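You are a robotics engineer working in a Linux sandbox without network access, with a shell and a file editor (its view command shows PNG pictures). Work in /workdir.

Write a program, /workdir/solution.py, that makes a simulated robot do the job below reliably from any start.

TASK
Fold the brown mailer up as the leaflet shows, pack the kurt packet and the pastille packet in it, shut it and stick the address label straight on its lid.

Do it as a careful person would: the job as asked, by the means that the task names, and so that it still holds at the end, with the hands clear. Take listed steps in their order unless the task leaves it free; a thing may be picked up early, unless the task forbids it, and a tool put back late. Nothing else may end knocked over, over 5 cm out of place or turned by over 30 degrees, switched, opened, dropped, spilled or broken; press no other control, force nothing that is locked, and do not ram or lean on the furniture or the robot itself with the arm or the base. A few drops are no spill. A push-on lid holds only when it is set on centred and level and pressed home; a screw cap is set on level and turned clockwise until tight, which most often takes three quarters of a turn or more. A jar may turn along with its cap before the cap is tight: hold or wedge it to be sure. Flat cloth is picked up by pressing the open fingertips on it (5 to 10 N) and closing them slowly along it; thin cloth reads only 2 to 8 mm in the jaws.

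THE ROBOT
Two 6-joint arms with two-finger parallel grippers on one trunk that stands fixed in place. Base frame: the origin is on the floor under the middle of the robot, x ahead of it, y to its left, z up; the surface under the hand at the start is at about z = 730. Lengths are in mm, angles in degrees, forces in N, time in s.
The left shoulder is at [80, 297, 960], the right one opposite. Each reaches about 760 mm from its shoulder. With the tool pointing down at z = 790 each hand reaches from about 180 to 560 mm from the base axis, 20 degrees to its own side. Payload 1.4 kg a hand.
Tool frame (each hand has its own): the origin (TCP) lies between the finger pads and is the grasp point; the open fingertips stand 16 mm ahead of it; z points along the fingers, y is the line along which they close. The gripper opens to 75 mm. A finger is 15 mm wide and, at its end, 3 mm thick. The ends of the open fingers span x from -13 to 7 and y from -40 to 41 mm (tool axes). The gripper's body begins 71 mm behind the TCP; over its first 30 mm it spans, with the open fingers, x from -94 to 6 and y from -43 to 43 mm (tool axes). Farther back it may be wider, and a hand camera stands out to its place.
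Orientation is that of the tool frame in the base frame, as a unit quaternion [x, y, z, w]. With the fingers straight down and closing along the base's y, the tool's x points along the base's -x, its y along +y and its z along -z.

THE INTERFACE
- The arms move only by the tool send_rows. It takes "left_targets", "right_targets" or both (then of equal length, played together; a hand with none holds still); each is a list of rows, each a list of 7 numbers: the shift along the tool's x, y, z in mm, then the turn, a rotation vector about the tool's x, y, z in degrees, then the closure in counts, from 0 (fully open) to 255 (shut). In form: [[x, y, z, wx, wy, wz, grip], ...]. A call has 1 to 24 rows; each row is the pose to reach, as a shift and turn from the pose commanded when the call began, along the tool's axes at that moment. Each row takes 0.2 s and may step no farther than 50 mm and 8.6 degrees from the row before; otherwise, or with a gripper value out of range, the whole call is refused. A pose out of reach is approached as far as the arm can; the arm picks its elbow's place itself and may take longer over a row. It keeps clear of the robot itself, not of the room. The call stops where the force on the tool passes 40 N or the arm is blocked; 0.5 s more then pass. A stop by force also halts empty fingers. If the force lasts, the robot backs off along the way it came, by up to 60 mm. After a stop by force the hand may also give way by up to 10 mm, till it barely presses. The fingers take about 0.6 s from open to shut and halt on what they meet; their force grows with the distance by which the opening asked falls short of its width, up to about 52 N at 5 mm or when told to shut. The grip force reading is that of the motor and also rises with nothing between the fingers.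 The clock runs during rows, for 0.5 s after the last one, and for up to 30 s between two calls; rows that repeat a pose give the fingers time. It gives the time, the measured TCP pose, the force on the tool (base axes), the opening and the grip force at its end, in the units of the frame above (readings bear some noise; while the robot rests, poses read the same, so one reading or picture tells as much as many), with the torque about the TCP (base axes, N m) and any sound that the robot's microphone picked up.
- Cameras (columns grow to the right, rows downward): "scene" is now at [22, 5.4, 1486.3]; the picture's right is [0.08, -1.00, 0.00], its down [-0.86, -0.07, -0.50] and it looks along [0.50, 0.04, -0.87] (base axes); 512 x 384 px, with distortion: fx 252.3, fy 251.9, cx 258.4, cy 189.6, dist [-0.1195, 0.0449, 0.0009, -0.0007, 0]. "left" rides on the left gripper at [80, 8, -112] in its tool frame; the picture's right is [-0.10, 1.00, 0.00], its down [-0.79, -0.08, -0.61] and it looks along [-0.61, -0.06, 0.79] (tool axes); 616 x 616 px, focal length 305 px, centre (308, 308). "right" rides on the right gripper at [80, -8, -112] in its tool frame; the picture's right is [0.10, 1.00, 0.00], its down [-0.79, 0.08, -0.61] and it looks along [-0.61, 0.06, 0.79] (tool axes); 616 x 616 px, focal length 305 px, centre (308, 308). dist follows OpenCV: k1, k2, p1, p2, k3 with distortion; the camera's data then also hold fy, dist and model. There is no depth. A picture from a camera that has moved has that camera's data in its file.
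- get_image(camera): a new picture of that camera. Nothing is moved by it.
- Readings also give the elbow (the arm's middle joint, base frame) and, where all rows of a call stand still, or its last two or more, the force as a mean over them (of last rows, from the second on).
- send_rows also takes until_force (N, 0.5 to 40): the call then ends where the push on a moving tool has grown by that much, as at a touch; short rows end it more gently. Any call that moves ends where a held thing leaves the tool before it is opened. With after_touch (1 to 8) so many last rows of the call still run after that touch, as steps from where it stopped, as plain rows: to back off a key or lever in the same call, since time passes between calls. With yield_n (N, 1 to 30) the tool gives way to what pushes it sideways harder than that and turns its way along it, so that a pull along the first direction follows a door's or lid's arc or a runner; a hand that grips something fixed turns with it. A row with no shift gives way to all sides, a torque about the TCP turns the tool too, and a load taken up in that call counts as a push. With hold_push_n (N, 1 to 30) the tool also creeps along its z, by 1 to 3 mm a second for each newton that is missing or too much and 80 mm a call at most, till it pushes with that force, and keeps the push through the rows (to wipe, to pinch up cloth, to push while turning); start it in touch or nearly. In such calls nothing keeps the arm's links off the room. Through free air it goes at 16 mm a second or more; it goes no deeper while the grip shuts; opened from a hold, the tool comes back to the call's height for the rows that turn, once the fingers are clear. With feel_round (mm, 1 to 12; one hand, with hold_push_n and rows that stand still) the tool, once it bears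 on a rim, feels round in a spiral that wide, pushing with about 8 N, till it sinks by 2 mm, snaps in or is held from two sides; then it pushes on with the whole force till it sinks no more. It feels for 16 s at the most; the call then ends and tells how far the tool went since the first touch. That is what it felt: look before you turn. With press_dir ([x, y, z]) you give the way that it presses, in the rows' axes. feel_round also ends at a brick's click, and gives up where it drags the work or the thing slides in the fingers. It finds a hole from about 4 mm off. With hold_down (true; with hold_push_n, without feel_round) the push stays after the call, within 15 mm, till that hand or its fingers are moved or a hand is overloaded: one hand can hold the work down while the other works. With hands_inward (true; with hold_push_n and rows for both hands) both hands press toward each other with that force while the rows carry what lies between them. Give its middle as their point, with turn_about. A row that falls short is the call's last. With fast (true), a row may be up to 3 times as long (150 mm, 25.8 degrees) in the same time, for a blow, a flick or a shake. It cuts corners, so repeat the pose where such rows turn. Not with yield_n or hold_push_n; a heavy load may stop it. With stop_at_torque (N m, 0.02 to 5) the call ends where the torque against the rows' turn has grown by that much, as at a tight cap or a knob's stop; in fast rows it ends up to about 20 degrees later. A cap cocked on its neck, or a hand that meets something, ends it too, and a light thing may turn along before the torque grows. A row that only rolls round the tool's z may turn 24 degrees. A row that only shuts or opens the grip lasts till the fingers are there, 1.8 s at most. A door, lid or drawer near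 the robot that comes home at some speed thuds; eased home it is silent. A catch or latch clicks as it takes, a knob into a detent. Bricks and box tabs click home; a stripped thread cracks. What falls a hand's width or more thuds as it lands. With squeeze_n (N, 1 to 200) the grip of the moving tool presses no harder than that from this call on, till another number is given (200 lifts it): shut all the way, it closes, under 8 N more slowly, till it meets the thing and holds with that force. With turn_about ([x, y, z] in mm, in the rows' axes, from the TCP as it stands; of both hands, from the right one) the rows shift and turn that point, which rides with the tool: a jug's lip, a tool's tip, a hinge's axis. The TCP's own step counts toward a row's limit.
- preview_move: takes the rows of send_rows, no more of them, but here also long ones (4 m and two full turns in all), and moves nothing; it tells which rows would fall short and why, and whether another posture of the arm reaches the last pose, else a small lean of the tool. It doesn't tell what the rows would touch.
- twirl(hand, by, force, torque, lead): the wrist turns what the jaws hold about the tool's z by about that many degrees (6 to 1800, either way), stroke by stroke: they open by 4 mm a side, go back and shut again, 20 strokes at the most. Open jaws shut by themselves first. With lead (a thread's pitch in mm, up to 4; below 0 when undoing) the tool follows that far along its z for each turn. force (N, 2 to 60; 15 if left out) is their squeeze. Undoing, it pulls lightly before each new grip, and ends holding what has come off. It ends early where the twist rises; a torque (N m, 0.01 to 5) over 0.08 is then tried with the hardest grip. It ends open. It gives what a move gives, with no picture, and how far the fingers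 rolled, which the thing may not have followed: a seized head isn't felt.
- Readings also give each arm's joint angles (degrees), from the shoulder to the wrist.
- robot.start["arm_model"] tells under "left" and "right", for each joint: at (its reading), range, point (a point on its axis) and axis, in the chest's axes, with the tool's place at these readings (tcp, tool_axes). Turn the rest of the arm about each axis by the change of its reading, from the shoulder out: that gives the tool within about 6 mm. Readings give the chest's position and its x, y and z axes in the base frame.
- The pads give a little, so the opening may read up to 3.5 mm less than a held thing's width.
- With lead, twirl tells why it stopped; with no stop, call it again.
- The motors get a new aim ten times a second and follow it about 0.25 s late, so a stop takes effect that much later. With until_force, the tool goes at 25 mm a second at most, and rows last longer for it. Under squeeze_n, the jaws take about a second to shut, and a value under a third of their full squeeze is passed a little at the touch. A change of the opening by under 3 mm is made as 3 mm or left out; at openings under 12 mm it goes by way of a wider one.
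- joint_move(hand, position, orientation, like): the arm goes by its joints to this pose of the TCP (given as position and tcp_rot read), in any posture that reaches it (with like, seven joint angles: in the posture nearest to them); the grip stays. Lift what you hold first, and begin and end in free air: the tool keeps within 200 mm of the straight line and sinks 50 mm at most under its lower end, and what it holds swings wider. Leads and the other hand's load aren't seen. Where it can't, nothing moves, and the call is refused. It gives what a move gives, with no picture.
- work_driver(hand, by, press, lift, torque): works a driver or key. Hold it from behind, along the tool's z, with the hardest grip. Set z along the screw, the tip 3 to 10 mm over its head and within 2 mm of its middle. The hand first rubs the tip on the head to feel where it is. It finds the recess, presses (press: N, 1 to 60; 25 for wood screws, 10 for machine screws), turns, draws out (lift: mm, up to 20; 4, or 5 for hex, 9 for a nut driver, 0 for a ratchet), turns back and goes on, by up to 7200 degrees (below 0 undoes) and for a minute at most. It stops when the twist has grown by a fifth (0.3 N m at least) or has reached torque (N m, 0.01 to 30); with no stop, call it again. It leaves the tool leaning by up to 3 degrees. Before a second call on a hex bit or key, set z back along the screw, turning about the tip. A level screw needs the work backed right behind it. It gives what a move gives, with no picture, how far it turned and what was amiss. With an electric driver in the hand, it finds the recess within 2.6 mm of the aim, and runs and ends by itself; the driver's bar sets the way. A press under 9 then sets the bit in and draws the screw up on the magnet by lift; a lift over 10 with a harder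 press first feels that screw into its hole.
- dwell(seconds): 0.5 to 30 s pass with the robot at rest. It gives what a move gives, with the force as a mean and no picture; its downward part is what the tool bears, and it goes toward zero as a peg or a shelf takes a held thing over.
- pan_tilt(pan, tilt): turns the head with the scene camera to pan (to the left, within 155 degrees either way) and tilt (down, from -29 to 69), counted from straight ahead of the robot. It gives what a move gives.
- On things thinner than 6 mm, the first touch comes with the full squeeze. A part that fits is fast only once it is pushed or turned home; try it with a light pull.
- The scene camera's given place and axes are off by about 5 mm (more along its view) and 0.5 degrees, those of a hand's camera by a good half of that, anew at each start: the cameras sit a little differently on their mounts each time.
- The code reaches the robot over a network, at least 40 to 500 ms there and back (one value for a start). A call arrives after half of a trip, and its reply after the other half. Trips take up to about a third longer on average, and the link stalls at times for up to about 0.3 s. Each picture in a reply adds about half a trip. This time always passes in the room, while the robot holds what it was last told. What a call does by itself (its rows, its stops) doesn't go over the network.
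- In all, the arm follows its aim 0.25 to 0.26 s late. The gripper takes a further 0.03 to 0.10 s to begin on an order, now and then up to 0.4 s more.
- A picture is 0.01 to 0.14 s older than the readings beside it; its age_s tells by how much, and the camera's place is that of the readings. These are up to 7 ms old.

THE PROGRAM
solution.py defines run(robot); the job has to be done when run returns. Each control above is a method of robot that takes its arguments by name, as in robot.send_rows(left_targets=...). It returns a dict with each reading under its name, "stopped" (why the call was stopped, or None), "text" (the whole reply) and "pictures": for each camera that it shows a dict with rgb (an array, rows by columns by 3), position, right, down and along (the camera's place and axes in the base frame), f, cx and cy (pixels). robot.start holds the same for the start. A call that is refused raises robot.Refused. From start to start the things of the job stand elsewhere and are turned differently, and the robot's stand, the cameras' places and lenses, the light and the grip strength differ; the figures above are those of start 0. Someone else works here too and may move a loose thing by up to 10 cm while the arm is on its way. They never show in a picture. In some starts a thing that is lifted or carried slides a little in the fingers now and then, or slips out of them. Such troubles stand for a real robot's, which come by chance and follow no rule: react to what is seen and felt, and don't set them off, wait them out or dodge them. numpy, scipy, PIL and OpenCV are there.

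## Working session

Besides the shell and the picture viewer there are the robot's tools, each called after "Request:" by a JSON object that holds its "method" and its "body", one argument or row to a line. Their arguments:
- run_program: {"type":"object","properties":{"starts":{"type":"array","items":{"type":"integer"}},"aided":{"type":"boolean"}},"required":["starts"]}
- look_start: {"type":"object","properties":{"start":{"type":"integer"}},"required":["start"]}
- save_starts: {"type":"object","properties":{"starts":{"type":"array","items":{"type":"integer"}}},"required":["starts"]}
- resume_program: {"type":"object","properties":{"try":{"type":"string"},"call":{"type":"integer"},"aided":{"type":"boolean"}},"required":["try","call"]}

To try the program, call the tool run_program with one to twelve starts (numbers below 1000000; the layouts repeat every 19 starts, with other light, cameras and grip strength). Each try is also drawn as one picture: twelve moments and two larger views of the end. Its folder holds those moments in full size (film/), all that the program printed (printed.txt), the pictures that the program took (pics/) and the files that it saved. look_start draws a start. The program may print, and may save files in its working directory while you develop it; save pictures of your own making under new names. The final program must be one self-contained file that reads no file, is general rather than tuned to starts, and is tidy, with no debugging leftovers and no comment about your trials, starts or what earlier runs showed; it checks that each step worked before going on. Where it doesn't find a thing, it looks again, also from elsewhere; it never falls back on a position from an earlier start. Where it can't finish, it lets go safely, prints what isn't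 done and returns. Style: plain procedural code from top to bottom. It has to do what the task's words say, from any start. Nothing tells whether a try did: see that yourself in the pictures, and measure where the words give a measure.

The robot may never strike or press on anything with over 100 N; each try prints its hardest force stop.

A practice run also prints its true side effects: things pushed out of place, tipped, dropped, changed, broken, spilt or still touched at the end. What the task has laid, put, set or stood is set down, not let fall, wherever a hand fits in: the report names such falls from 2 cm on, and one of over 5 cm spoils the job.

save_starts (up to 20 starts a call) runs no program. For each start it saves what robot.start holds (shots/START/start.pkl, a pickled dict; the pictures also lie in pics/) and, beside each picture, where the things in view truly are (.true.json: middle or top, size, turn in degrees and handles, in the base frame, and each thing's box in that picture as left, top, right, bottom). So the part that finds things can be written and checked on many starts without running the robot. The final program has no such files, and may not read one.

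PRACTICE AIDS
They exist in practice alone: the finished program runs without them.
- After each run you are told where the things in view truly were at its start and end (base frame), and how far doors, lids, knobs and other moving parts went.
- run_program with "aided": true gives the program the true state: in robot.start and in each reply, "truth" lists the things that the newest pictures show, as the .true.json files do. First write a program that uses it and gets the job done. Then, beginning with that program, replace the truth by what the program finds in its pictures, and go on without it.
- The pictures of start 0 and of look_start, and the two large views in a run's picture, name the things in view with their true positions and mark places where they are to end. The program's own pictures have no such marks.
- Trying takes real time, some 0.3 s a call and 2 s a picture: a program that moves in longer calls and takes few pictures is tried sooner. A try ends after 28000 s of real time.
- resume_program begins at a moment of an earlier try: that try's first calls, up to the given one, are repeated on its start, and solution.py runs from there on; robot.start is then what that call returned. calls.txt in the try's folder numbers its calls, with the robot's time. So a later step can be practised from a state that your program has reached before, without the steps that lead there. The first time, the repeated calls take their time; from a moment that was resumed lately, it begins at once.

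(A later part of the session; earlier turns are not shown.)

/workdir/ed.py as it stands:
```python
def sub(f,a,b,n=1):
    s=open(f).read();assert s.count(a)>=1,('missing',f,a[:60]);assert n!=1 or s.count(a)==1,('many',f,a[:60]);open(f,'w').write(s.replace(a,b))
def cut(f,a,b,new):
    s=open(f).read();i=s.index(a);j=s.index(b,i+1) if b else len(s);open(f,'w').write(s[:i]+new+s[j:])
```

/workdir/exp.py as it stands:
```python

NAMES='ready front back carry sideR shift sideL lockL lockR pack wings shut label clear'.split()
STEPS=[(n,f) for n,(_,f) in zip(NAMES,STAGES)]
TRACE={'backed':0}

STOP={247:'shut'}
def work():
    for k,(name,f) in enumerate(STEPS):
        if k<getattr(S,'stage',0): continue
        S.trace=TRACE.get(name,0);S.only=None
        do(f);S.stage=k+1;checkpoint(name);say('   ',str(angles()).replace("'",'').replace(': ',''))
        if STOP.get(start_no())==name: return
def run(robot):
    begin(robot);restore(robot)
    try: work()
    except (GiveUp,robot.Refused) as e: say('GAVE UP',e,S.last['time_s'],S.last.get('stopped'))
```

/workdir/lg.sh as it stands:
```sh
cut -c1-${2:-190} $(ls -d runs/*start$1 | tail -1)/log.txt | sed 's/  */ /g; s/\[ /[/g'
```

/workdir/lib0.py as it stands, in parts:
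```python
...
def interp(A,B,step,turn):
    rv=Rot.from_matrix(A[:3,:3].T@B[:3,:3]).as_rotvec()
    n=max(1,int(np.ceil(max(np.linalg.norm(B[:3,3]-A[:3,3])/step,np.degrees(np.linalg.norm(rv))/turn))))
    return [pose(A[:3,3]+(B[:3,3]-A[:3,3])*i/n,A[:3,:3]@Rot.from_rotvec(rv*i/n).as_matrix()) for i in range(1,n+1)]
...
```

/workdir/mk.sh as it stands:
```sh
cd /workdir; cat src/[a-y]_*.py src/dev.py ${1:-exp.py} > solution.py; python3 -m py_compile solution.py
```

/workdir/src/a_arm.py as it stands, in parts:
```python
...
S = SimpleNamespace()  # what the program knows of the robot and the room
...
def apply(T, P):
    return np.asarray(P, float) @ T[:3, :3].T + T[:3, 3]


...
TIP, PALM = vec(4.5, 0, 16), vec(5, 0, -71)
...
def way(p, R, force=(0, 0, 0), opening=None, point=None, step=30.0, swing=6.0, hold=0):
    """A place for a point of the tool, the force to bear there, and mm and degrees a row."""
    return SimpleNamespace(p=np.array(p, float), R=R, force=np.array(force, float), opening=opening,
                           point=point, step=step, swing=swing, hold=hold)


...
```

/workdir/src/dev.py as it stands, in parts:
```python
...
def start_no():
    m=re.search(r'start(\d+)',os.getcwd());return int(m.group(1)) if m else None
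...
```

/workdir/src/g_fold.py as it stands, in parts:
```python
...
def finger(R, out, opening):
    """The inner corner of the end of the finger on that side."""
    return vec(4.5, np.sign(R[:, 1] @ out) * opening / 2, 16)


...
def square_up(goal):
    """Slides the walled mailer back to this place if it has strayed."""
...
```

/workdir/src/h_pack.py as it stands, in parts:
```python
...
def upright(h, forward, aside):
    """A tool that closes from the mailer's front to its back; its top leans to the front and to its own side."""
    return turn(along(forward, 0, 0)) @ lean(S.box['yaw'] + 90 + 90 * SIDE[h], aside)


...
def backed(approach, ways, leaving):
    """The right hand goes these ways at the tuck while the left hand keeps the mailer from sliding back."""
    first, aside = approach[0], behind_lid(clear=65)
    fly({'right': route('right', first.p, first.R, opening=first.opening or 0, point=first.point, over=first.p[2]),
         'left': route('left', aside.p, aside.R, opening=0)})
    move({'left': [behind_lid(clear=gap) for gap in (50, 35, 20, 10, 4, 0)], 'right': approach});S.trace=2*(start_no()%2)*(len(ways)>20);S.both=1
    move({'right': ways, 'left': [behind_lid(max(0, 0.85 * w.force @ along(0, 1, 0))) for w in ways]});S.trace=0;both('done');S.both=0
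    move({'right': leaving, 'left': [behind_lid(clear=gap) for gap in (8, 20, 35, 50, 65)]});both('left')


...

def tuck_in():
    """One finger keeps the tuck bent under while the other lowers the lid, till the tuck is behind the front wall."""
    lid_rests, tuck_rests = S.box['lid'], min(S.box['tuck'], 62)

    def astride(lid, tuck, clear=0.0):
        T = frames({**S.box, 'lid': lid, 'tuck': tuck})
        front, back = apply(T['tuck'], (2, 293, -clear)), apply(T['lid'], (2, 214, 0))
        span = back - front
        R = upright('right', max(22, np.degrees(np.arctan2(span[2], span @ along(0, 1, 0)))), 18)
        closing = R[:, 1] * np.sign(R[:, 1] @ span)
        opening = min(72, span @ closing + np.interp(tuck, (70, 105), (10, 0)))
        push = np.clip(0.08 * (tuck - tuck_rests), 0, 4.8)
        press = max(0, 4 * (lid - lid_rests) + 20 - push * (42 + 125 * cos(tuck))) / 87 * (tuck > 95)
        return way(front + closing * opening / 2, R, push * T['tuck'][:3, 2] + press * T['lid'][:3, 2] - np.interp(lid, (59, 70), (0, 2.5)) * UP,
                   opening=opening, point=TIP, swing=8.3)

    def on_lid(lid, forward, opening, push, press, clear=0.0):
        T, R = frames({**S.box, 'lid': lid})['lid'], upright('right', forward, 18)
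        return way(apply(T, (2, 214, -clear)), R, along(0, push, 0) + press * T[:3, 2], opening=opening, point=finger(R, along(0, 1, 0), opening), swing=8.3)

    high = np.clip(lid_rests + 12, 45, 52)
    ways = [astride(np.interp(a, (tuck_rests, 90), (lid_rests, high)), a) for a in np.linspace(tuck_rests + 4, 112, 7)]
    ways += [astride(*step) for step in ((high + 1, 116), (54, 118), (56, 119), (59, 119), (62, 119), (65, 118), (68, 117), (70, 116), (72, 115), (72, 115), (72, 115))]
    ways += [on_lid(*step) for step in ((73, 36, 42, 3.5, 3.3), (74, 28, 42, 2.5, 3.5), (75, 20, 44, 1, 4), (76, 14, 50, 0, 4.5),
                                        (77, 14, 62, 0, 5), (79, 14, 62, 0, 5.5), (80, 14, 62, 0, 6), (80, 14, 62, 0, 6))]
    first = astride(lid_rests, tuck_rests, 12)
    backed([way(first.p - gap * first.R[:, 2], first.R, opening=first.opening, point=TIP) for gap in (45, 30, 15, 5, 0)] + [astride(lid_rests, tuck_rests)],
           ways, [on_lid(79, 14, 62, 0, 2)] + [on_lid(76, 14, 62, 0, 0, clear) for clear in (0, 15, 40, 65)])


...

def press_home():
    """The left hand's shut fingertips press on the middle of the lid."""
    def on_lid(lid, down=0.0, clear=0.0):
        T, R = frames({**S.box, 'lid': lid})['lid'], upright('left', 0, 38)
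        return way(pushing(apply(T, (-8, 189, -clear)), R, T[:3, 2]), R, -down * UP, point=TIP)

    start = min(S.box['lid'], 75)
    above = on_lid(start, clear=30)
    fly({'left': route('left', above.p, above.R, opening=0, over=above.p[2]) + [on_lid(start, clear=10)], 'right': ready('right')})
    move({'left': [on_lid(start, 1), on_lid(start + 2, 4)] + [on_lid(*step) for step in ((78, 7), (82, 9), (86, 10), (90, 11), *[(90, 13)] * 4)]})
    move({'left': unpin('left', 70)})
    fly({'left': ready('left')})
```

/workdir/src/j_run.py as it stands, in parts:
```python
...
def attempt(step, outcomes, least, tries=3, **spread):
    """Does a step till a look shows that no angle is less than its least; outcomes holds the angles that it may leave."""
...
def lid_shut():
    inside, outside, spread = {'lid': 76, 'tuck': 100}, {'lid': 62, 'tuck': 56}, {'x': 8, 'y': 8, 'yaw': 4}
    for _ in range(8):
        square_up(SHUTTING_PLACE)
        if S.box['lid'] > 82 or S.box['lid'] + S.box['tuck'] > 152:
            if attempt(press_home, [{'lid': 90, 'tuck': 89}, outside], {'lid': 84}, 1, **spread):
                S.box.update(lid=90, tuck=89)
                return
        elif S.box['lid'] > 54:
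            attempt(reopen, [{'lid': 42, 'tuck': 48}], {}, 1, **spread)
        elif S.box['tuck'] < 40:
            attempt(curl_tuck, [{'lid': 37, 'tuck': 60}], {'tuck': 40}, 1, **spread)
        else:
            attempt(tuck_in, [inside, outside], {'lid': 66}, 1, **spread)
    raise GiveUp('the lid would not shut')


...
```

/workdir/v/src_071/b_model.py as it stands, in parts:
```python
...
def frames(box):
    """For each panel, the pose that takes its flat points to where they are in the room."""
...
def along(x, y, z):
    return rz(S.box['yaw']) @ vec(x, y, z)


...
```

```bash
cd /workdir; sh lg.sh 247 230
```

```text
RESTORED /workdir/ck/247_515.0.pkl 515.0
 square up {'x': np.float64(479.464174917326), 'y': np.float64(38.23748481343607), 'yaw': np.float64(-89.67289034803426)} [443. 55. -88.]
 LOOK 20 t525 share 0.97 x 443(442) y 53(54) yaw -87(-87)
 done t535.7 B91.0 lid31.5 tuck59.4 wL84.8 wR84.0 box [446. 53. -86.] 731.0 0 r[-4 -73 156] off[-5 1 5] rot[1 1 0] f[7 -10 0] w0.0/0.0 g38 dq [0.4 -0.2 -0.7 -0.2 0.3 0.4]
 left t538.0 B91.0 lid31.2 tuck59.2 wL84.6 wR83.9 box [446. 53. -85.] 731.0 0 r[0 -101 189] off[1 -1 0] rot[0 0 0] f[-6 9 1] w0.0/0.0 g38 dq [-0. -0.1 0. 0.3 0.2 0.2]
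 LOOK 21 t539 share 0.89 x 447(446) y 52(53) yaw -86(-85) lid 33(31) tuck 57(59)
 t547.7 B91.0 lid32.3 tuck78.6 wL85.1 wR84.3 box [446. 53. -86.] 731.0 0 r[0 -16 169] off[-4 4 2] rot[1 1 0] f[-3 4 4] w61.4/61.8 g0 dq [-0. -0. 0.1 -1.3 0. 0. ]
 t548.8 B91.0 lid40.4 tuck89.0 wL87.1 wR87.2 box [446. 53. -86.] 731.0 0 r[1 -22 145] off[-2 1 2] rot[1 1 0] f[-1 1 5] w61.4/60.0 g0 dq [0.1 -0.2 0.2 -0.8 0.1 0.1]
 t549.8 B91.1 lid40.4 tuck107.3 wL87.1 wR87.2 box [446. 53. -86.] 731.0 0 r[3 -16 134] off[0 4 5] rot[1 0 0] f[-2 -2 6] w50.5/50.5 g0 dq [-0.2 -0.3 0. -0.8 0.7 -0. ]
 t551.4 B91.1 lid40.9 tuck118.3 wL87.2 wR87.3 box [446. 53. -86.] 731.0 0 r[2 -14 125] off[-1 2 3] rot[1 1 0] f[0 -3 6] w43.9/44.4 g0 dq [-0.1 -0.3 0.2 -0.9 0.3 -0.1]
 t553.0 B91.2 lid51.2 tuck126.0 wL88.0 wR88.0 box [446. 53. -85.] 731.0 0 r[3 -17 108] off[-1 6 3] rot[1 0 0] f[-4 2 0] w43.6/42.8 g0 dq [-0.3 0.2 -0.3 -0.9 0.5 -0.4]
 t554.0 B91.2 lid55.8 tuck125.8 wL88.2 wR88.2 box [446. 53. -85.] 731.0 0 r[2 -20 100] off[-1 6 5] rot[1 1 0] f[-6 4 0] w43.6/42.8 g1 dq [-0.5 0.1 -0.6 -0.5 0.1 -0.3]
 t555.1 B91.2 lid61.0 tuck125.6 wL88.3 wR88.3 box [446. 53. -85.] 731.0 0 r[1 -24 91] off[-2 6 5] rot[1 1 0] f[-1 -1 7] w43.6/44.0 g2 dq [-0.6 -0.2 -0. -1.2 -0.6 -0.6]
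 t556.1 B91.2 lid64.4 tuck125.3 wL88.4 wR88.4 box [446. 53. -85.] 731.0 0 r[1 -25 85] off[-2 7 6] rot[1 1 0] f[-2 -1 7] w43.9/45.1 g2 dq [-0.6 -0.1 -0.2 -1.1 -0.3 -0.6]
 t557.2 B91.2 lid64.5 tuck125.3 wL88.4 wR88.4 box [446. 53. -85.] 731.0 0 r[0 -25 85] off[-3 7 6] rot[1 1 0] f[-1 -2 7] w43.9/45.1 g3 dq [-0.6 -0.1 -0.2 -1.2 -0.3 -0.7]
 TEXT 558.7 ['stopped in row 3 (right hand): the held thing left the tool; the commanded pose is now the measured one']
 t558.7 B91.2 lid64.8 tuck124.4 wL88.4 wR88.4 box [445. 52. -85.] 731.0 0 r[1 -7 100] off[0 0 0] rot[0 0 0] f[-2 1 2] w41.6/42.0 g3 dq [0. 0. 0. 0. 0. 0.]
 FAILED an arm met something
 t563.9 B91.2 lid52.3 tuck79.1 wL88.1 wR88.1 box [440. 48. -82.] 731.0 0 l[-59 83 126] off[1 -1 -4] rot[0 0 0] f[1 3 -1] w49.5/49.6 g0 dq [0.3 -0.2 0.6 -1.2 -0.2 -0.1]
 LOOK 22 t564 share 0.87 x 441(440) y 48(48) yaw -83(-82) lid 55(52) tuck 74(79)
 FAILED {'lid': 55}
beyond reach right [379.4 -76.8 863.5] [7.7 46.9 140.1 -95.6 19.7 64.2]
beyond reach right [377.3 -86.9 864.6] [5.7 52.9 135.4 -104.1 13.5 79.7]
beyond reach right [376.2 -91.9 865.2] [5. 54.9 133.2 -106.7 10.6 86.5]
beyond reach right [376.2 -91.9 865.2] [5. 54.9 133.2 -106.7 10.6 86.5]
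beyond reach right [379.5 -52. 865.8] [8.3 54.6 132.5 -104.6 14. 85.4]
beyond reach right [379.5 -52. 865.8] [11.6 54.4 131.4 -102.8 17.2 84.7]
beyond reach right [382. -22.1 866.2] [16.3 54.5 129.2 -100.1 21.9 84.1]
 t570.2 B91.2 lid52.6 tuck73.1 wL88.1 wR88.1 box [440. 47. -82.] 731.0 0 r[60 -69 119] off[-1 -1 -17] rot[-12 -2 1] f[0 -2 -3] w70.6/70.0 g0 dq [0.1 -0.5 -0.5 13.6 -0.9 -0.1]
beyond reach right [382. -22.1 866.2] [16.3 54.5 129.2 -100.1 21.9 84.1]
beyond reach right [382. -22.1 866.2] [16.3 54.5 129.2 -100.1 21.9 84.1]
 t572.1 B90.9 lid62.0 tuck22.6 wL88.3 wR88.3 box [457. 55. -80.] 732.0 0 r[61 -86 125] off[-2 2 -12] rot[-9 -1 1] f[1 -2 -1] w2.3/0.0 g52 dq [0.3 -0.7 -0.7 10.6 -0.3 -0.6]
beyond reach right [382. -22.1 866.2] [16.3 54.5 129.2 -100.1 21.9 84.1]
beyond reach right [382. -22.1 866.2] [16.3 54.5 129.2 -100.1 21.9 84.1]
 t573.1 B90.9 lid62.0 tuck22.7 wL88.3 wR88.3 box [457. 55. -80.] 732.0 0 r[61 -86 125] off[-2 2 -12] rot[-9 -1 1] f[1 -3 -1] w2.3/0.0 g52 dq [0.3 -0.7 -0.7 10.6 -0.3 -0.6]
beyond reach right [382. -22.1 866.2] [16.3 54.5 129.2 -100.1 21.9 84.1]
 t574.0 B90.9 lid61.9 tuck22.8 wL88.3 wR88.3 box [457. 55. -80.] 732.0 0 r[61 -86 125] off[-2 2 -12] rot[-9 -1 1] f[1 -2 0] w2.3/0.0 g52 dq [0.3 -0.7 -0.7 10.6 -0.3 -0.6]
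beyond reach right [395.5 -20.4 884.7] [16. 50.2 127.5 -91.2 21.6 86.2]
 t575.1 B90.9 lid33.1 tuck52.2 wL85.6 wR84.7 box [446. 51. -80.] 731.0 0 r[63 -46 172] off[1 1 3] rot[1 0 0] f[-2 -2 -4] w2.0/0.0 g53 dq [-0.2 0. -0.2 -1.2 -0.1 0.1]
 t576.5 B90.9 lid33.0 tuck51.8 wL85.5 wR84.7 box [446. 51. -80.] 731.0 0 r[64 -47 172] off[2 0 2] rot[-1 0 0] f[-1 -3 -4] w44.6/45.0 g0 dq [-0.3 -0.3 -0.2 0.6 -0.7 0.5]
 t578.0 B90.9 lid33.0 tuck51.8 wL85.5 wR84.7 box [446. 51. -80.] 731.0 0 r[132 -64 170] off[2 0 -1] rot[0 0 -1] f[0 5 -7] w44.6/45.0 g0 dq [-0.3 0.5 0.3 -1.6 0.2 1.2]
 t579.0 B90.9 lid33.0 tuck51.8 wL85.5 wR84.7 box [446. 51. -80.] 731.0 0 l[-54 78 127] off[1 -1 -3] rot[0 0 0] f[0 2 -1] w44.6/45.0 g0 dq [-0.4 0.4 0.4 -1.2 -0.6 0.7]
 LOOK 23 t579 share 0.91 x 449(446) y 51(51) yaw -80(-80) lid 35(33) tuck 51(52)
 square up {'x': np.float64(448.99417999565526), 'y': np.float64(50.630184321548626), 'yaw': np.float64(-80.27006193531096)} [443. 55. -88.]
 t584.5 B90.9 lid33.1 tuck50.7 wL85.5 wR84.7 box [444. 51. -79.] 731.0 0 l[-115 -23 35] off[-1 0 1] rot[0 0 0] f[-2 -5 4] w0.0/0.0 g40 dq [0.3 -0.5 0.9 0.3 -0.3 -0.2]
 t585.6 B90.9 lid33.1 tuck50.7 wL85.5 wR84.7 box [444. 51. -79.] 731.0 0 l[-102 -21 30] off[0 1 2] rot[0 0 0] f[-4 -4 4] w0.0/0.0 g40 dq [0.2 -0.2 0.1 -0. -0. -0.1]
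 t586.7 B90.9 lid33.0 tuck50.7 wL85.5 wR84.7 box [444. 51. -79.] 731.0 0 l[-100 -19 31] off[2 4 3] rot[0 0 0] f[-7 -5 5] w0.0/0.0 g41 dq [0.6 -0.2 -0. -0.8 -0. 0.6]
 t587.9 B90.9 lid32.9 tuck50.7 wL85.5 wR84.7 box [444. 51. -79.] 731.0 0 l[-101 -18 30] off[4 2 2] rot[0 -1 0] f[-4 -6 3] w0.0/0.0 g40 dq [0. 0.2 -0.5 -1.2 -0.7 0.2]
 t589.1 B90.9 lid32.8 tuck50.7 wL85.4 wR84.6 box [437. 54. -87.] 732.0 0 l[-102 -19 31] off[2 4 2] rot[1 0 0] f[-3 -5 2] w0.0/0.0 g40 dq [-0. -0.1 -0.1 -0.6 -1.5 0.1]
 t590.2 B90.8 lid32.7 tuck50.7 wL85.3 wR84.5 box [437. 55. -87.] 731.0 0 l[-102 -19 31] off[2 4 3] rot[1 0 0] f[0 -4 3] w0.0/0.0 g40 dq [-0. -0.1 -0. -0.5 -1.1 0.4]
 t591.4 B90.8 lid32.6 tuck50.7 wL85.3 wR84.5 box [437. 55. -87.] 731.0 0 l[-115 -18 36] off[0 4 2] rot[0 0 0] f[2 -2 -5] w0.0/0.0 g40 dq [0.1 0. 0.5 -0.4 0.2 0.4]
 t592.5 B90.8 lid32.6 tuck50.7 wL85.3 wR84.5 box [437. 55. -87.] 731.0 0 l[-144 -17 51] off[-1 5 3] rot[1 0 0] f[2 0 -5] w0.0/0.0 g40 dq [-0. 0.1 0.4 -1.1 0.3 0.4]
 t595.6 B89.0 lid32.6 tuck51.8 wL85.3 wR84.5 box [437. 55. -87.] 731.0 0 l[-199 -21 150] off[1 0 0] rot[0 0 0] f[2 -9 -1] w0.0/0.0 g40 dq [0.2 -0.6 0.9 -0.7 0.1 0.3]
 LOOK 24 t596 share 0.98 x 441(437) y 54(55) yaw -87(-87)
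 t601.6 B90.8 lid32.6 tuck51.8 wL85.3 wR84.5 box [437. 55. -87.] 731.0 0 l[-70 87 76] off[1 -2 4] rot[0 0 0] f[-1 1 3] w50.8/50.2 g0 dq [-0.3 0. 0.4 -0.5 -0.2 -0.2]
 t602.8 B90.8 lid32.6 tuck51.8 wL85.3 wR84.5 box [437. 55. -87.] 731.0 0 l[-22 78 53] off[0 -4 0] rot[0 0 -1] f[2 6 -1] w50.8/50.2 g0 dq [-0.1 -0.1 0.2 -0.1 -0.2 -0.1]
 t603.9 B90.8 lid32.6 tuck54.4 wL85.3 wR84.5 box [437. 55. -87.] 731.0 0 l[0 76 49] off[2 0 5] rot[0 0 0] f[0 6 1] w55.8/55.7 g0 dq [0. -0.4 0.3 0.2 -0.1 -0.1]
 t605.0 B90.8 lid33.3 tuck73.0 wL85.6 wR84.7 box [437. 55. -87.] 731.0 0 r[1 -20 170] off[-2 0 3] rot[0 1 0] f[0 1 4] w62.7/62.7 g0 dq [0.1 -0.4 0.2 -0.4 -0.1 0.1]
 t606.0 B90.8 lid41.8 tuck89.3 wL87.4 wR87.4 box [439. 54. -86.] 731.0 0 r[3 -24 141] off[2 1 -1] rot[0 0 0] f[-1 1 5] w62.7/62.1 g0 dq [-0.3 -0.2 0.5 -0.4 -0. 0. ]
 t607.1 B90.8 lid42.7 tuck109.6 wL87.5 wR87.5 box [439. 54. -86.] 731.0 0 r[5 -17 127] off[3 5 1] rot[1 0 -1] f[-1 -2 6] w52.1/51.6 g1 dq [-0.5 -0. 0.1 -0.6 0.8 -0. ]
 t608.2 B90.8 lid44.2 tuck119.4 wL87.7 wR87.7 box [439. 54. -86.] 731.0 0 r[4 -15 120] off[3 3 2] rot[1 0 0] f[3 -6 3] w46.2/44.5 g1 dq [-0.2 -0.2 0.3 -0.5 0.9 -0.1]
 t609.2 B90.9 lid54.4 tuck124.2 wL88.1 wR88.1 box [439. 54. -86.] 731.0 0 r[3 -19 105] off[2 3 -1] rot[0 0 0] f[-7 5 2] w43.6/42.8 g1 dq [-0.5 0.3 -0.2 -0.2 -0. -0.2]
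 t610.3 B91.1 lid59.7 tuck124.4 wL88.3 wR88.3 box [439. 54. -86.] 731.0 0 r[3 -23 96] off[2 3 0] rot[0 0 0] f[-6 3 1] w43.6/42.8 g2 dq [-0.5 0.2 -0.1 -0.2 0.1 -0.1]
 t611.3 B91.2 lid64.7 tuck124.1 wL88.4 wR88.4 box [439. 54. -86.] 731.0 0 r[2 -26 86] off[1 3 0] rot[0 1 0] f[-1 0 6] w43.6/44.0 g2 dq [-0.7 0. 0.4 -0.9 -0.7 -0.3]
 t612.5 B91.2 lid68.3 tuck123.8 wL88.5 wR88.5 box [439. 53. -86.] 731.0 0 r[1 -27 80] off[0 4 1] rot[1 0 0] f[-1 0 6] w43.6/45.1 g3 dq [-0.4 0.3 -0.1 -0.7 0.4 -0.2]
 t613.5 B91.2 lid68.5 tuck123.8 wL88.5 wR88.5 box [439. 53. -86.] 731.0 0 r[0 -27 80] off[0 4 1] rot[1 0 0] f[-1 0 7] w43.6/45.1 g2 dq [-0.4 0.3 0.1 -1.2 0.4 -0.3]
 TEXT 614.9 ['stopped in row 2 (right hand): the held thing left the tool; the commanded pose is now the measured one']
 t614.9 B91.2 lid69.3 tuck122.0 wL88.5 wR88.5 box [438. 53. -86.] 731.0 0 r[2 -10 94] off[0 0 0] rot[0 0 0] f[-2 1 1] w42.2/42.0 g4 dq [0. 0. 0. 0. 0. 0.]
 FAILED an arm met something
 t620.2 B91.2 lid57.0 tuck73.3 wL88.2 wR88.2 box [436. 51. -82.] 731.0 0 l[-56 81 131] off[1 0 1] rot[0 0 0] f[0 2 -1] w50.2/50.2 g0 dq [0.4 0.3 -0.1 -0.5 0. 0.2]
 LOOK 25 t620 share 0.91 x 437(436) y 51(51) yaw -82(-82) lid 59(57) tuck 73(73)
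 FAILED {'lid': 59}
beyond reach right [370.7 -75.3 855.2] [8.1 49. 141.3 -98.9 20. 64.6]
beyond reach right [368.8 -85.3 856.1] [6.2 55. 136.3 -107.1 13.6 79.9]
beyond reach right [367.8 -90.3 856.5] [5.4 57. 133.9 -109.5 10.6 86.6]
beyond reach right [367.8 -90.3 856.5] [5.4 57. 133.9 -109.5 10.6 86.6]
beyond reach right [370.8 -50.4 857.1] [8.8 56.6 133.3 -107.3 14. 85.4]
beyond reach right [370.8 -50.4 857.1] [12.2 56.4 132.2 -105.5 17.4 84.7]
beyond reach right [373.1 -20.5 857.5] [17. 56.3 130.1 -102.8 22.2 84.1]
 t626.4 B91.2 lid57.1 tuck71.0 wL88.2 wR88.2 box [440. 60. -83.] 731.0 0 r[69 -79 105] off[-2 -3 -22] rot[-15 -3 1] f[1 -3 -1] w70.3/70.0 g0 dq [0.4 -0.4 -0.8 16.6 -0.9 -0.2]
beyond reach right [373.1 -20.5 857.5] [17. 56.3 130.1 -102.8 22.2 84.1]
beyond reach right [373.1 -20.5 857.5] [17. 56.3 130.1 -102.8 22.2 84.1]
 t628.1 B90.8 lid51.8 tuck56.8 wL88.0 wR88.0 box [457. 74. -84.] 731.0 0 r[82 -91 108] off[-4 2 -20] rot[-13 -3 0] f[1 -3 -2] w0.0/0.0 g40 dq [0.5 -0.4 -1.1 14.8 0.2 -0.3]
beyond reach right [373.1 -20.5 857.5] [17. 56.3 130.1 -102.8 22.2 84.1]
beyond reach right [373.1 -20.5 857.5] [17. 56.3 130.1 -102.8 22.2 84.1]
 t629.1 B90.8 lid51.8 tuck56.8 wL88.0 wR88.0 box [457. 74. -84.] 731.0 0 r[81 -91 108] off[-4 3 -19] rot[-13 -3 0] f[0 -2 0] w0.0/0.0 g40 dq [0.5 -0.4 -1.2 14.8 0.2 -0.3]
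beyond reach right [373.1 -20.5 857.5] [17. 56.3 130.1 -102.8 22.2 84.1]
 t630.0 B90.8 lid51.8 tuck56.8 wL88.0 wR88.0 box [457. 74. -84.] 731.0 0 r[81 -90 109] off[-4 3 -19] rot[-13 -3 0] f[1 -2 -1] w0.0/0.0 g40 dq [0.5 -0.5 -1.2 14.8 0.2 -0.3]
beyond reach right [373.1 -20.5 857.5] [17. 56.3 130.1 -102.8 22.2 84.1]
beyond reach right [373.1 -20.5 857.5] [17. 56.3 130.1 -102.8 22.2 84.1]
beyond reach right [373.1 -20.5 857.5] [17. 56.3 130.1 -102.8 22.2 84.1]
beyond reach right [369.7 -65.4 856.9] [14.6 56.3 131.2 -104.2 19.8 84.4]
beyond reach right [369.7 -65.4 856.9] [12.2 56.4 132.2 -105.5 17.4 84.7]
beyond reach right [369.7 -65.4 856.9] [9.7 56.5 133. -106.9 14.9 85.2]
beyond reach right [369.7 -90.4 860. ] [7.5 56.3 133.5 -107.6 12.7 85.8]
beyond reach right [369.7 -90.4 860. ] [5.3 56.1 133.9 -108.6 10.6 86.6]
 FAILED the right hand missed its grip
beyond reach right [369.7 -90.4 860. ] [5.3 56.1 133.9 -108.6 10.6 86.6]
beyond reach right [369.7 -90.4 860. ] [5.3 56.1 133.9 -108.6 10.6 86.6]
 t633.5 B90.8 lid51.8 tuck56.8 wL88.0 wR88.0 box [457. 74. -84.] 731.0 0 l[-100 60 156] off[-3 0 -4] rot[0 0 0] f[1 -7 -2] w20.1/20.0 g0 dq [0.1 -0.1 0.4 20.6 -0.2 -0.4]
 LOOK 26 t634 share 0.94 x 459(457) y 74(74) yaw -84(-84) lid 54(52) tuck 57(57)
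 square up {'x': np.float64(459.46018622313306), 'y': np.float64(74.04300926931998), 'yaw': np.float64(-84.36873955171306)} [443. 55. -88.]
beyond reach right [374.3 -89.2 860. ] [5.4 54.3 135.5 -104.6 13.1 82.7]
beyond reach right [383.5 -86.8 860. ] [5.7 49. 138.8 -93.8 18.5 73.7]
beyond reach right [374.3 -89.2 860. ] [5.4 54.3 135.5 -104.6 13.1 82.7]
beyond reach right [383.5 -86.8 860. ] [5.7 49. 138.8 -93.8 18.5 73.7]
 t639.1 B90.8 lid51.8 tuck56.8 wL88.0 wR88.0 box [457. 74. -84.] 731.0 0 l[-116 -30 34] off[-1 -3 0] rot[-1 0 0] f[-1 1 4] w0.0/0.0 g40 dq [0.1 -0. 0.4 0.1 -0.2 -0.3]
 t640.2 B90.8 lid51.8 tuck56.8 wL88.0 wR88.0 box [457. 74. -84.] 731.0 0 l[-104 -29 28] off[-1 -2 0] rot[0 0 0] f[-2 -1 4] w0.0/0.0 g40 dq [0. -0.3 0.5 -0.3 0. 0. ]
 t641.2 B90.8 lid51.7 tuck56.8 wL88.1 wR88.1 box [457. 74. -84.] 731.0 0 l[-102 -28 29] off[1 -1 1] rot[0 0 0] f[-4 -1 3] w0.0/0.0 g40 dq [0.5 -0.2 -0.1 -1.1 -0.1 0.6]
 t642.4 B90.8 lid51.7 tuck56.8 wL88.1 wR88.4 box [456. 73. -85.] 731.0 0 l[-101 -29 29] off[-1 1 1] rot[0 0 1] f[-6 3 2] w0.0/0.0 g40 dq [0.6 0.4 -0.8 -1.8 -0.4 0.6]
 t643.5 B90.8 lid51.6 tuck56.8 wL88.7 wR88.3 box [442. 58. -90.] 731.0 0 l[-101 -30 29] off[-2 3 1] rot[1 0 0] f[-6 4 -1] w0.0/0.0 g40 dq [0.7 0.3 -0.4 -1.2 -1.1 0.3]
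 t644.5 B90.8 lid51.5 tuck56.8 wL88.0 wR88.0 box [442. 58. -90.] 731.0 0 l[-101 -30 29] off[-2 3 1] rot[1 0 0] f[-4 3 -1] w0.0/0.0 g40 dq [0.5 0.2 -0.1 -1.4 -0.8 0.7]
 t645.6 B90.8 lid51.4 tuck56.8 wL88.0 wR88.0 box [442. 58. -90.] 731.0 0 l[-111 -34 31] off[0 -1 -3] rot[0 0 0] f[2 4 -5] w0.0/0.0 g40 dq [-0.1 0.3 -0.4 -0.4 0.2 0.4]
 t646.9 B90.8 lid51.4 tuck56.8 wL88.0 wR88.0 box [442. 58. -90.] 731.0 0 l[-139 -30 49] off[0 4 1] rot[1 0 0] f[2 0 -5] w0.0/0.0 g40 dq [0.1 0.3 -0. -0.5 -0. 0.2]
 t650.0 B90.8 lid51.4 tuck56.8 wL88.0 wR88.0 box [442. 58. -90.] 731.0 0 l[-195 -35 151] off[1 1 1] rot[0 0 0] f[3 -8 -2] w0.0/0.0 g40 dq [0.3 0.2 0.1 -0.3 -0. 0.1]
 LOOK 27 t650 share 0.95 x 442(442) y 58(58) yaw -90(-90)
 t655.6 B90.8 lid51.4 tuck56.8 wL88.0 wR88.0 box [442. 58. -90.] 731.0 0 l[-74 85 74] off[-1 -1 1] rot[0 0 0] f[-1 4 1] w71.3/71.2 g0 dq [-0. -0.1 -0. -0.2 -0. -0.4]
 t656.9 B90.8 lid51.4 tuck56.8 wL88.0 wR88.0 box [442. 58. -90.] 731.0 0 l[-22 75 52] off[1 -4 0] rot[-1 0 -1] f[2 9 0] w71.3/71.2 g0 dq [-0. 0.2 0.3 -0.1 -0. -0.2]
 t658.0 B90.9 lid51.3 tuck57.9 wL88.0 wR88.0 box [441. 57. -90.] 731.0 0 l[-4 74 44] off[1 0 0] rot[0 0 0] f[1 12 -2] w71.3/71.7 g0 dq [0.3 -0.3 0.2 -0.3 -0.3 -0.1]
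 t659.2 B90.9 lid51.3 tuck70.3 wL88.0 wR88.0 box [441. 57. -90.] 731.0 0 r[-2 -38 133] off[-2 -3 -2] rot[0 1 1] f[1 -3 4] w71.3/71.2 g0 dq [0.1 -0.1 0.5 -0.6 -0.8 -0. ]
 t660.2 B90.9 lid50.4 tuck86.6 wL88.0 wR88.0 box [441. 57. -90.] 731.0 0 r[-1 -31 125] off[-1 -1 0] rot[0 0 0] f[-1 -2 4] w62.7/63.0 g0 dq [-0. -0.1 0.3 -0.5 -0.5 -0.1]
 t661.3 B90.9 lid48.7 tuck108.5 wL88.0 wR88.0 box [441. 57. -90.] 731.0 0 r[0 -22 117] off[-1 4 1] rot[0 1 0] f[0 -3 5] w51.8/51.6 g1 dq [-0.5 -0.1 0.3 -1.2 -0.2 -0.3]
 t662.4 B91.0 lid47.5 tuck126.0 wL87.9 wR87.9 box [441. 57. -90.] 731.0 0 r[-1 -14 116] off[-1 8 6] rot[1 1 0] f[-6 4 2] w44.6/44.5 g1 dq [-0.6 -0.1 -0.8 -0.6 0.4 -0.4]
 t664.1 B91.1 lid50.9 tuck129.4 wL88.0 wR88.0 box [441. 57. -90.] 731.0 0 r[0 -14 107] off[-1 9 2] rot[1 1 0] f[-7 4 -1] w43.9/42.8 g0 dq [-0.6 0.4 -0.3 -1.6 0.7 -0.6]
 t665.7 B91.2 lid54.7 tuck129.7 wL88.1 wR88.1 box [440. 57. -89.] 731.0 0 r[0 -17 100] off[0 9 4] rot[1 1 -1] f[-8 4 0] w43.2/42.8 g0 dq [-0.6 0.2 -0.3 -1.5 0.9 -0.5]
 t666.8 B91.2 lid59.2 tuck129.5 wL88.3 wR88.3 box [439. 57. -89.] 731.0 0 r[-1 -20 92] off[-1 8 6] rot[1 1 0] f[0 0 6] w43.6/44.0 g2 dq [-0.8 -0.1 -0.5 -0.7 0.1 -0.6]
 t667.8 B91.2 lid62.6 tuck129.1 wL88.4 wR88.3 box [439. 57. -89.] 731.0 0 r[-1 -22 86] off[-1 8 7] rot[1 1 0] f[0 -1 6] w43.6/45.1 g2 dq [-0.8 -0.3 -0.3 -0.8 0.2 -0.6]
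 t668.9 B91.2 lid62.8 tuck129.1 wL88.3 wR88.3 box [439. 57. -89.] 731.0 0 r[0 -22 86] off[-1 8 7] rot[1 1 0] f[0 0 7] w43.6/45.1 g3 dq [-0.8 -0.3 -0.1 -1.2 0.3 -0.7]
 t670.5 B91.2 lid63.4 tuck124.9 wL88.4 wR88.4 box [439. 57. -89.] 731.0 0 r[-1 -6 101] off[-1 8 9] rot[2 1 -1] f[7 -7 3] w42.2/42.0 g3 dq [-0.3 -0.6 0.2 -1.5 1.1 -0.3]
 t672.3 B91.2 lid72.2 tuck105.7 wL88.6 wR88.6 box [435. 57. -88.] 731.0 0 r[-1 -8 90] off[-1 3 1] rot[0 0 0] f[7 -5 3] w48.8/50.0 g4 dq [-0.1 0.3 -0.3 0.1 0. -0.1]
 t673.4 B91.2 lid85.3 tuck94.0 wL88.9 wR88.9 box [427. 51. -88.] 731.0 0 r[-3 -11 74] off[2 -7 -10] rot[-2 -1 0] f[-4 6 5] w62.0/62.0 g1 dq [0.1 0.8 0.9 0.3 -1. 0.2]
 t674.5 B91.2 lid86.3 tuck93.2 wL88.9 wR88.9 box [427. 51. -88.] 731.0 0 r[-3 -11 73] off[3 -6 -10] rot[-1 0 0] f[-4 6 5] w62.0/62.0 g1 dq [0.1 0.7 1.1 0.1 -1.1 0.3]
 done t674.5 B91.2 lid86.3 tuck93.2 wL88.9 wR88.9 box [427. 51. -88.] 731.0 0 r[-3 -11 73] off[3 -6 -10] rot[-1 0 0] f[-4 6 5] w62.0/62.0 g1 dq [0.1 0.7 1.1 0.1 -1.1 0.3]
 left t676.7 B91.2 lid86.3 tuck93.2 wL88.9 wR88.9 box [427. 51. -88.] 731.0 0 r[-3 13 150] off[2 -1 -1] rot[0 0 0] f[0 -2 -4] w61.7/62.0 g0 dq [-0.2 -0.4 0.8 -0.4 -0.3 -0.3]
 LOOK 28 t678 share 0.94 x 430(427) y 53(51) yaw -88(-88) lid 89(86) tuck 82(93)
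 LOOK 29 t690 share 0.94 x 429(429) y 51(51) yaw -88(-88) lid 108(91) tuck 89(89)
CHECKPOINT shut 689.9
 {tR90, tL92, oR90, oL90, wR89, iR89, wL89, iL88, lid91, F89, tuck89, B91}
```

```bash
cd /workdir; python3 - <<'EOF'
from ed import *
H='src/h_pack.py';J='src/j_run.py'
cut(H,"def tuck_in():","def press_home():",'''def tuck_in():
    """One finger keeps the tuck bent under while the other lowers the lid, till the tuck is behind the front wall."""
    lid_rests, tuck_rests = S.box['lid'], min(S.box['tuck'], 62)

    def astride(lid, tuck, press=0.0, clear=0.0):
        T = frames({**S.box, 'lid': lid, 'tuck': tuck})
        front, back = apply(T['tuck'], (2, 293, -clear)), apply(T['lid'], (2, 214, 0))
        span = back - front
        R = upright('right', max(22, np.degrees(np.arctan2(span[2], span @ along(0, 1, 0)))), 18)
        closing = R[:, 1] * np.sign(R[:, 1] @ span)
        opening = min(72, span @ closing + np.interp(tuck, (70, 105), (10, 0)))
        push = np.clip(0.08 * (tuck - tuck_rests), 0, 4.5)
        return way(front + closing * opening / 2, R, push * T['tuck'][:3, 2] + press * T['lid'][:3, 2], opening=opening, point=TIP, swing=8.3)

    def on_lid(forward, opening, push=0.0, press=0.0, clear=0.0):
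        T, R = frames({**S.box, 'lid': 75})['lid'], upright('right', forward, 18)
        return way(apply(T, (2, 212, -clear)), R, along(0, push, 0) + press * T[:3, 2],
                   opening=opening, point=finger(R, along(0, 1, 0), opening), swing=8.3)

    high = np.clip(lid_rests + 12, 45, 52)
    ways = [astride(np.interp(a, (tuck_rests, 90), (lid_rests, high)), a, max(0, a - 90) / 12) for a in np.linspace(tuck_rests + 4, 108, 7)]
    ways += [astride(lid, 113, press) for lid, press in ((high + 1, 2.5), (54, 3.3), (57, 4), (60, 4.8), (63, 5.6), (66, 6.3), (69, 7), (72, 7.3), *[(74, 7.5)] * 3)]
    first = astride(lid_rests, tuck_rests, clear=12)
    backed([way(first.p - gap * first.R[:, 2], first.R, opening=first.opening, point=TIP) for gap in (45, 30, 15, 5, 0)] + [astride(lid_rests, tuck_rests)],
           ways + [on_lid(*step) for step in ((37, 49, 3.5, 6), (29, 49, 2.3, 4.7), (21, 49, 1, 3.7), (14, 53, 0, 3.2), *[(14, 62, 0, 3.2)] * 2)],
           [on_lid(14, 62, clear=clear) for clear in (0, 15, 40, 65)])


''')
sub(H,"for w in ways]});S.trace=0","for w in ways]}, snaps=3);S.trace=0")
sub(H,"S.trace=2*(start_no()%2)*(len(ways)>20)","S.trace=6*(start_no()%2)*(len(ways)>20)")
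sub(J,"""        elif S.box['lid'] > 54:
            attempt(reopen, [{'lid': 42, 'tuck': 48}], {}, 1, **spread)
""","")
sub(J,"{'lid': 76, 'tuck': 100}, {'lid': 62, 'tuck': 56}","{'lid': 76, 'tuck': 100}, {'lid': 57, 'tuck': 66}")
sub(J,"    for _ in range(8):\n        square_up(SHUT","    for _ in range(7):\n        square_up(SHUT")
sub('exp.py',"STOP={247:'shut'}","STOP={}")
open('src/dev.py','a').write('''
_recover=recover
def recover():
    S.trace=0;S.both=0;_recover()
''')
EOF
grep -a -h "LAB \(pinched\|laid\|end\)" runs/06[3-9]_*/log.txt runs/07*/log.txt | sed 's/  */ /g' | cut -c1-150; sh mk.sh; sh mocks.sh 3 4
```

```text
 LAB pinched t511.9 [295.0, -416.0, 805.0] -111.0 0 on box [ 463. -173. 75.] -20 tip [ 237. -392. 852.] [-20. 9. 44.] w0.0 f [ 4. -2. 0.] feeder [325.
 LAB laid t525.1 [295.0, -416.0, 805.0] -111.0 0 on box [ 463. -173. 75.] -20 tip [450. 39. 864.] [-1. -4. 64.] w0.0 f [1. 0. 3.] feeder None lid90.9 
 LAB end t542.5 [295.0, -416.0, 805.0] -111.0 0 on box [ 462. -187. 75.] -21 tip [454. 30. 869.] [ 10. 187. -11.] w13.8 f [-1. -1. -2.] feeder None li
 LAB pinched t585.2 [301.0, -418.0, 820.0] -111.0 4 on box [ 438. -208. 90.] -26 tip [ 279. -409. 818.] [ 8. -6. 10.] w0.3 f [ 5. -4. -0.] feeder [325
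 LAB laid t596.0 [466.0, 35.0, 803.0] -86.0 2 on box [ 0. -6. 73.] -1 tip [442. 31. 802.] [-3. -2. 2.] w0.3 f [ 1. -0. 3.] feeder None lid91.0 [472.2 
 LAB end t634.2 [463.0, 35.0, 794.0] -86.0 2 on box [-0. -9. 64.] -1 tip [ 164. -514. 984.] [-6. -4. -1.] w14.3 f [-2. 4. -4.] feeder [325.0, -428.0, 
 LAB pinched t537.1 [482.0, -372.0, 814.0] -70.0 1 on box [402. 11. 84.] 20 tip [ 451. -380. 811.] [2. 5. 3.] w0.4 f [2. 2. 6.] feeder [511.0, -362.0,
 LAB laid t547.7 [475.0, 25.0, 802.0] -91.0 2 on box [ 5. 5. 72.] -1 tip [444. 31. 805.] [1. 1. 5.] w0.4 f [ 1. -1. 4.] feeder [512.0, -362.0, 767.0] 
 LAB end t585.4 [473.0, 25.0, 794.0] -91.0 2 on box [ 5. 4. 64.] -1 tip [ 169. -510. 985.] [-1. 0. -0.] w14.1 f [-4. 5. -4.] feeder [512.0, -362.0, 76
 LAB pinched t612.1 [433.0, -370.0, 813.0] -67.0 1 on box [ 387. -147. 83.] 9 tip [ 400. -380. 811.] [2. 3. 3.] w0.0 f [2. 1. 4.] feeder [462.0, -358.
 LAB laid t624.8 [494.0, 37.0, 802.0] -77.0 2 on box [ 6. 9. 72.] -1 tip [458. 33. 803.] [ 0. -0. 3.] w0.0 f [-0. -2. 6.] feeder [462.0, -358.0, 767.0
 LAB pinched t581.8 [363.0, -331.0, 815.0] -75.0 0 on box [ 352. -190. 85.] 5 tip [ 328. -339. 814.] [1. 3. 6.] w0.3 f [2. 2. 7.] feeder [393.0, -323.
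 LAB laid t594.3 [505.0, 49.0, 811.0] -79.0 17 on box [ 2. 14. 81.] 0 tip [471. 47. 818.] [ 7. 4. 18.] w0.3 f [-5. -5. 8.] feeder [393.0, -323.0, 767.
 LAB end t632.3 [500.0, 51.0, 794.0] -78.0 2 on box [ 4. 7. 64.] -1 tip [ 169. -511. 983.] [-1. -1. -2.] w14.2 f [-4. 6. -4.] feeder [393.0, -323.0, 7
 LAB pinched t628.1 [439.0, -371.0, 814.0] -68.0 1 on box [411. -12. 84.] 24 tip [ 407. -386. 813.] [ 1. -1. 5.] w0.3 f [-0. 6. 6.] feeder [468.0, -36
 LAB laid t642.0 [477.0, 35.0, 806.0] -91.0 2 on box [ 4. 13. 76.] 0 tip [442. 40. 808.] [ 5. -1. 8.] w0.3 f [-5. -6. 10.] feeder [468.0, -360.0, 767.
 LAB end t681.0 [474.0, 37.0, 795.0] -90.0 2 on box [ 6. 9. 65.] 1 tip [ 166. -508. 988.] [-4. 2. 3.] w13.9 f [-2. 6. -5.] feeder [468.0, -360.0, 767.
== 3 places [410. -15.  -4.] {'right': ([430.,  65., -90.]), 'left': ([430., -35., -90.]), 'ears': ([430.,  65., -90.])}
  GRAZE feeder t54 cal gap 18 at [  29. -269.   85.]
  GRAZE fly t160 right fold_ears [430.  65. -90.] 5 row 5 stand
  GRAZE fly t217 left fold_ears [430. -35. -90.] 5 row 5 stand
== 4 places [410. -15.  -4.] {'right': ([430.,  50., -90.]), 'left': ([430., -35., -90.]), 'ears': ([430.,  50., -90.])}
  GRAZE fly t172 right fold_ears [430.  50. -90.] 5 row 5 stand
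  GRAZE fly t230 left fold_ears [430. -35. -90.] 5 row 5 stand
```

```bash
cd /workdir; cp -r src v/src_074; cp solution.py v/sol_074.py
```

```text
(no output)
```

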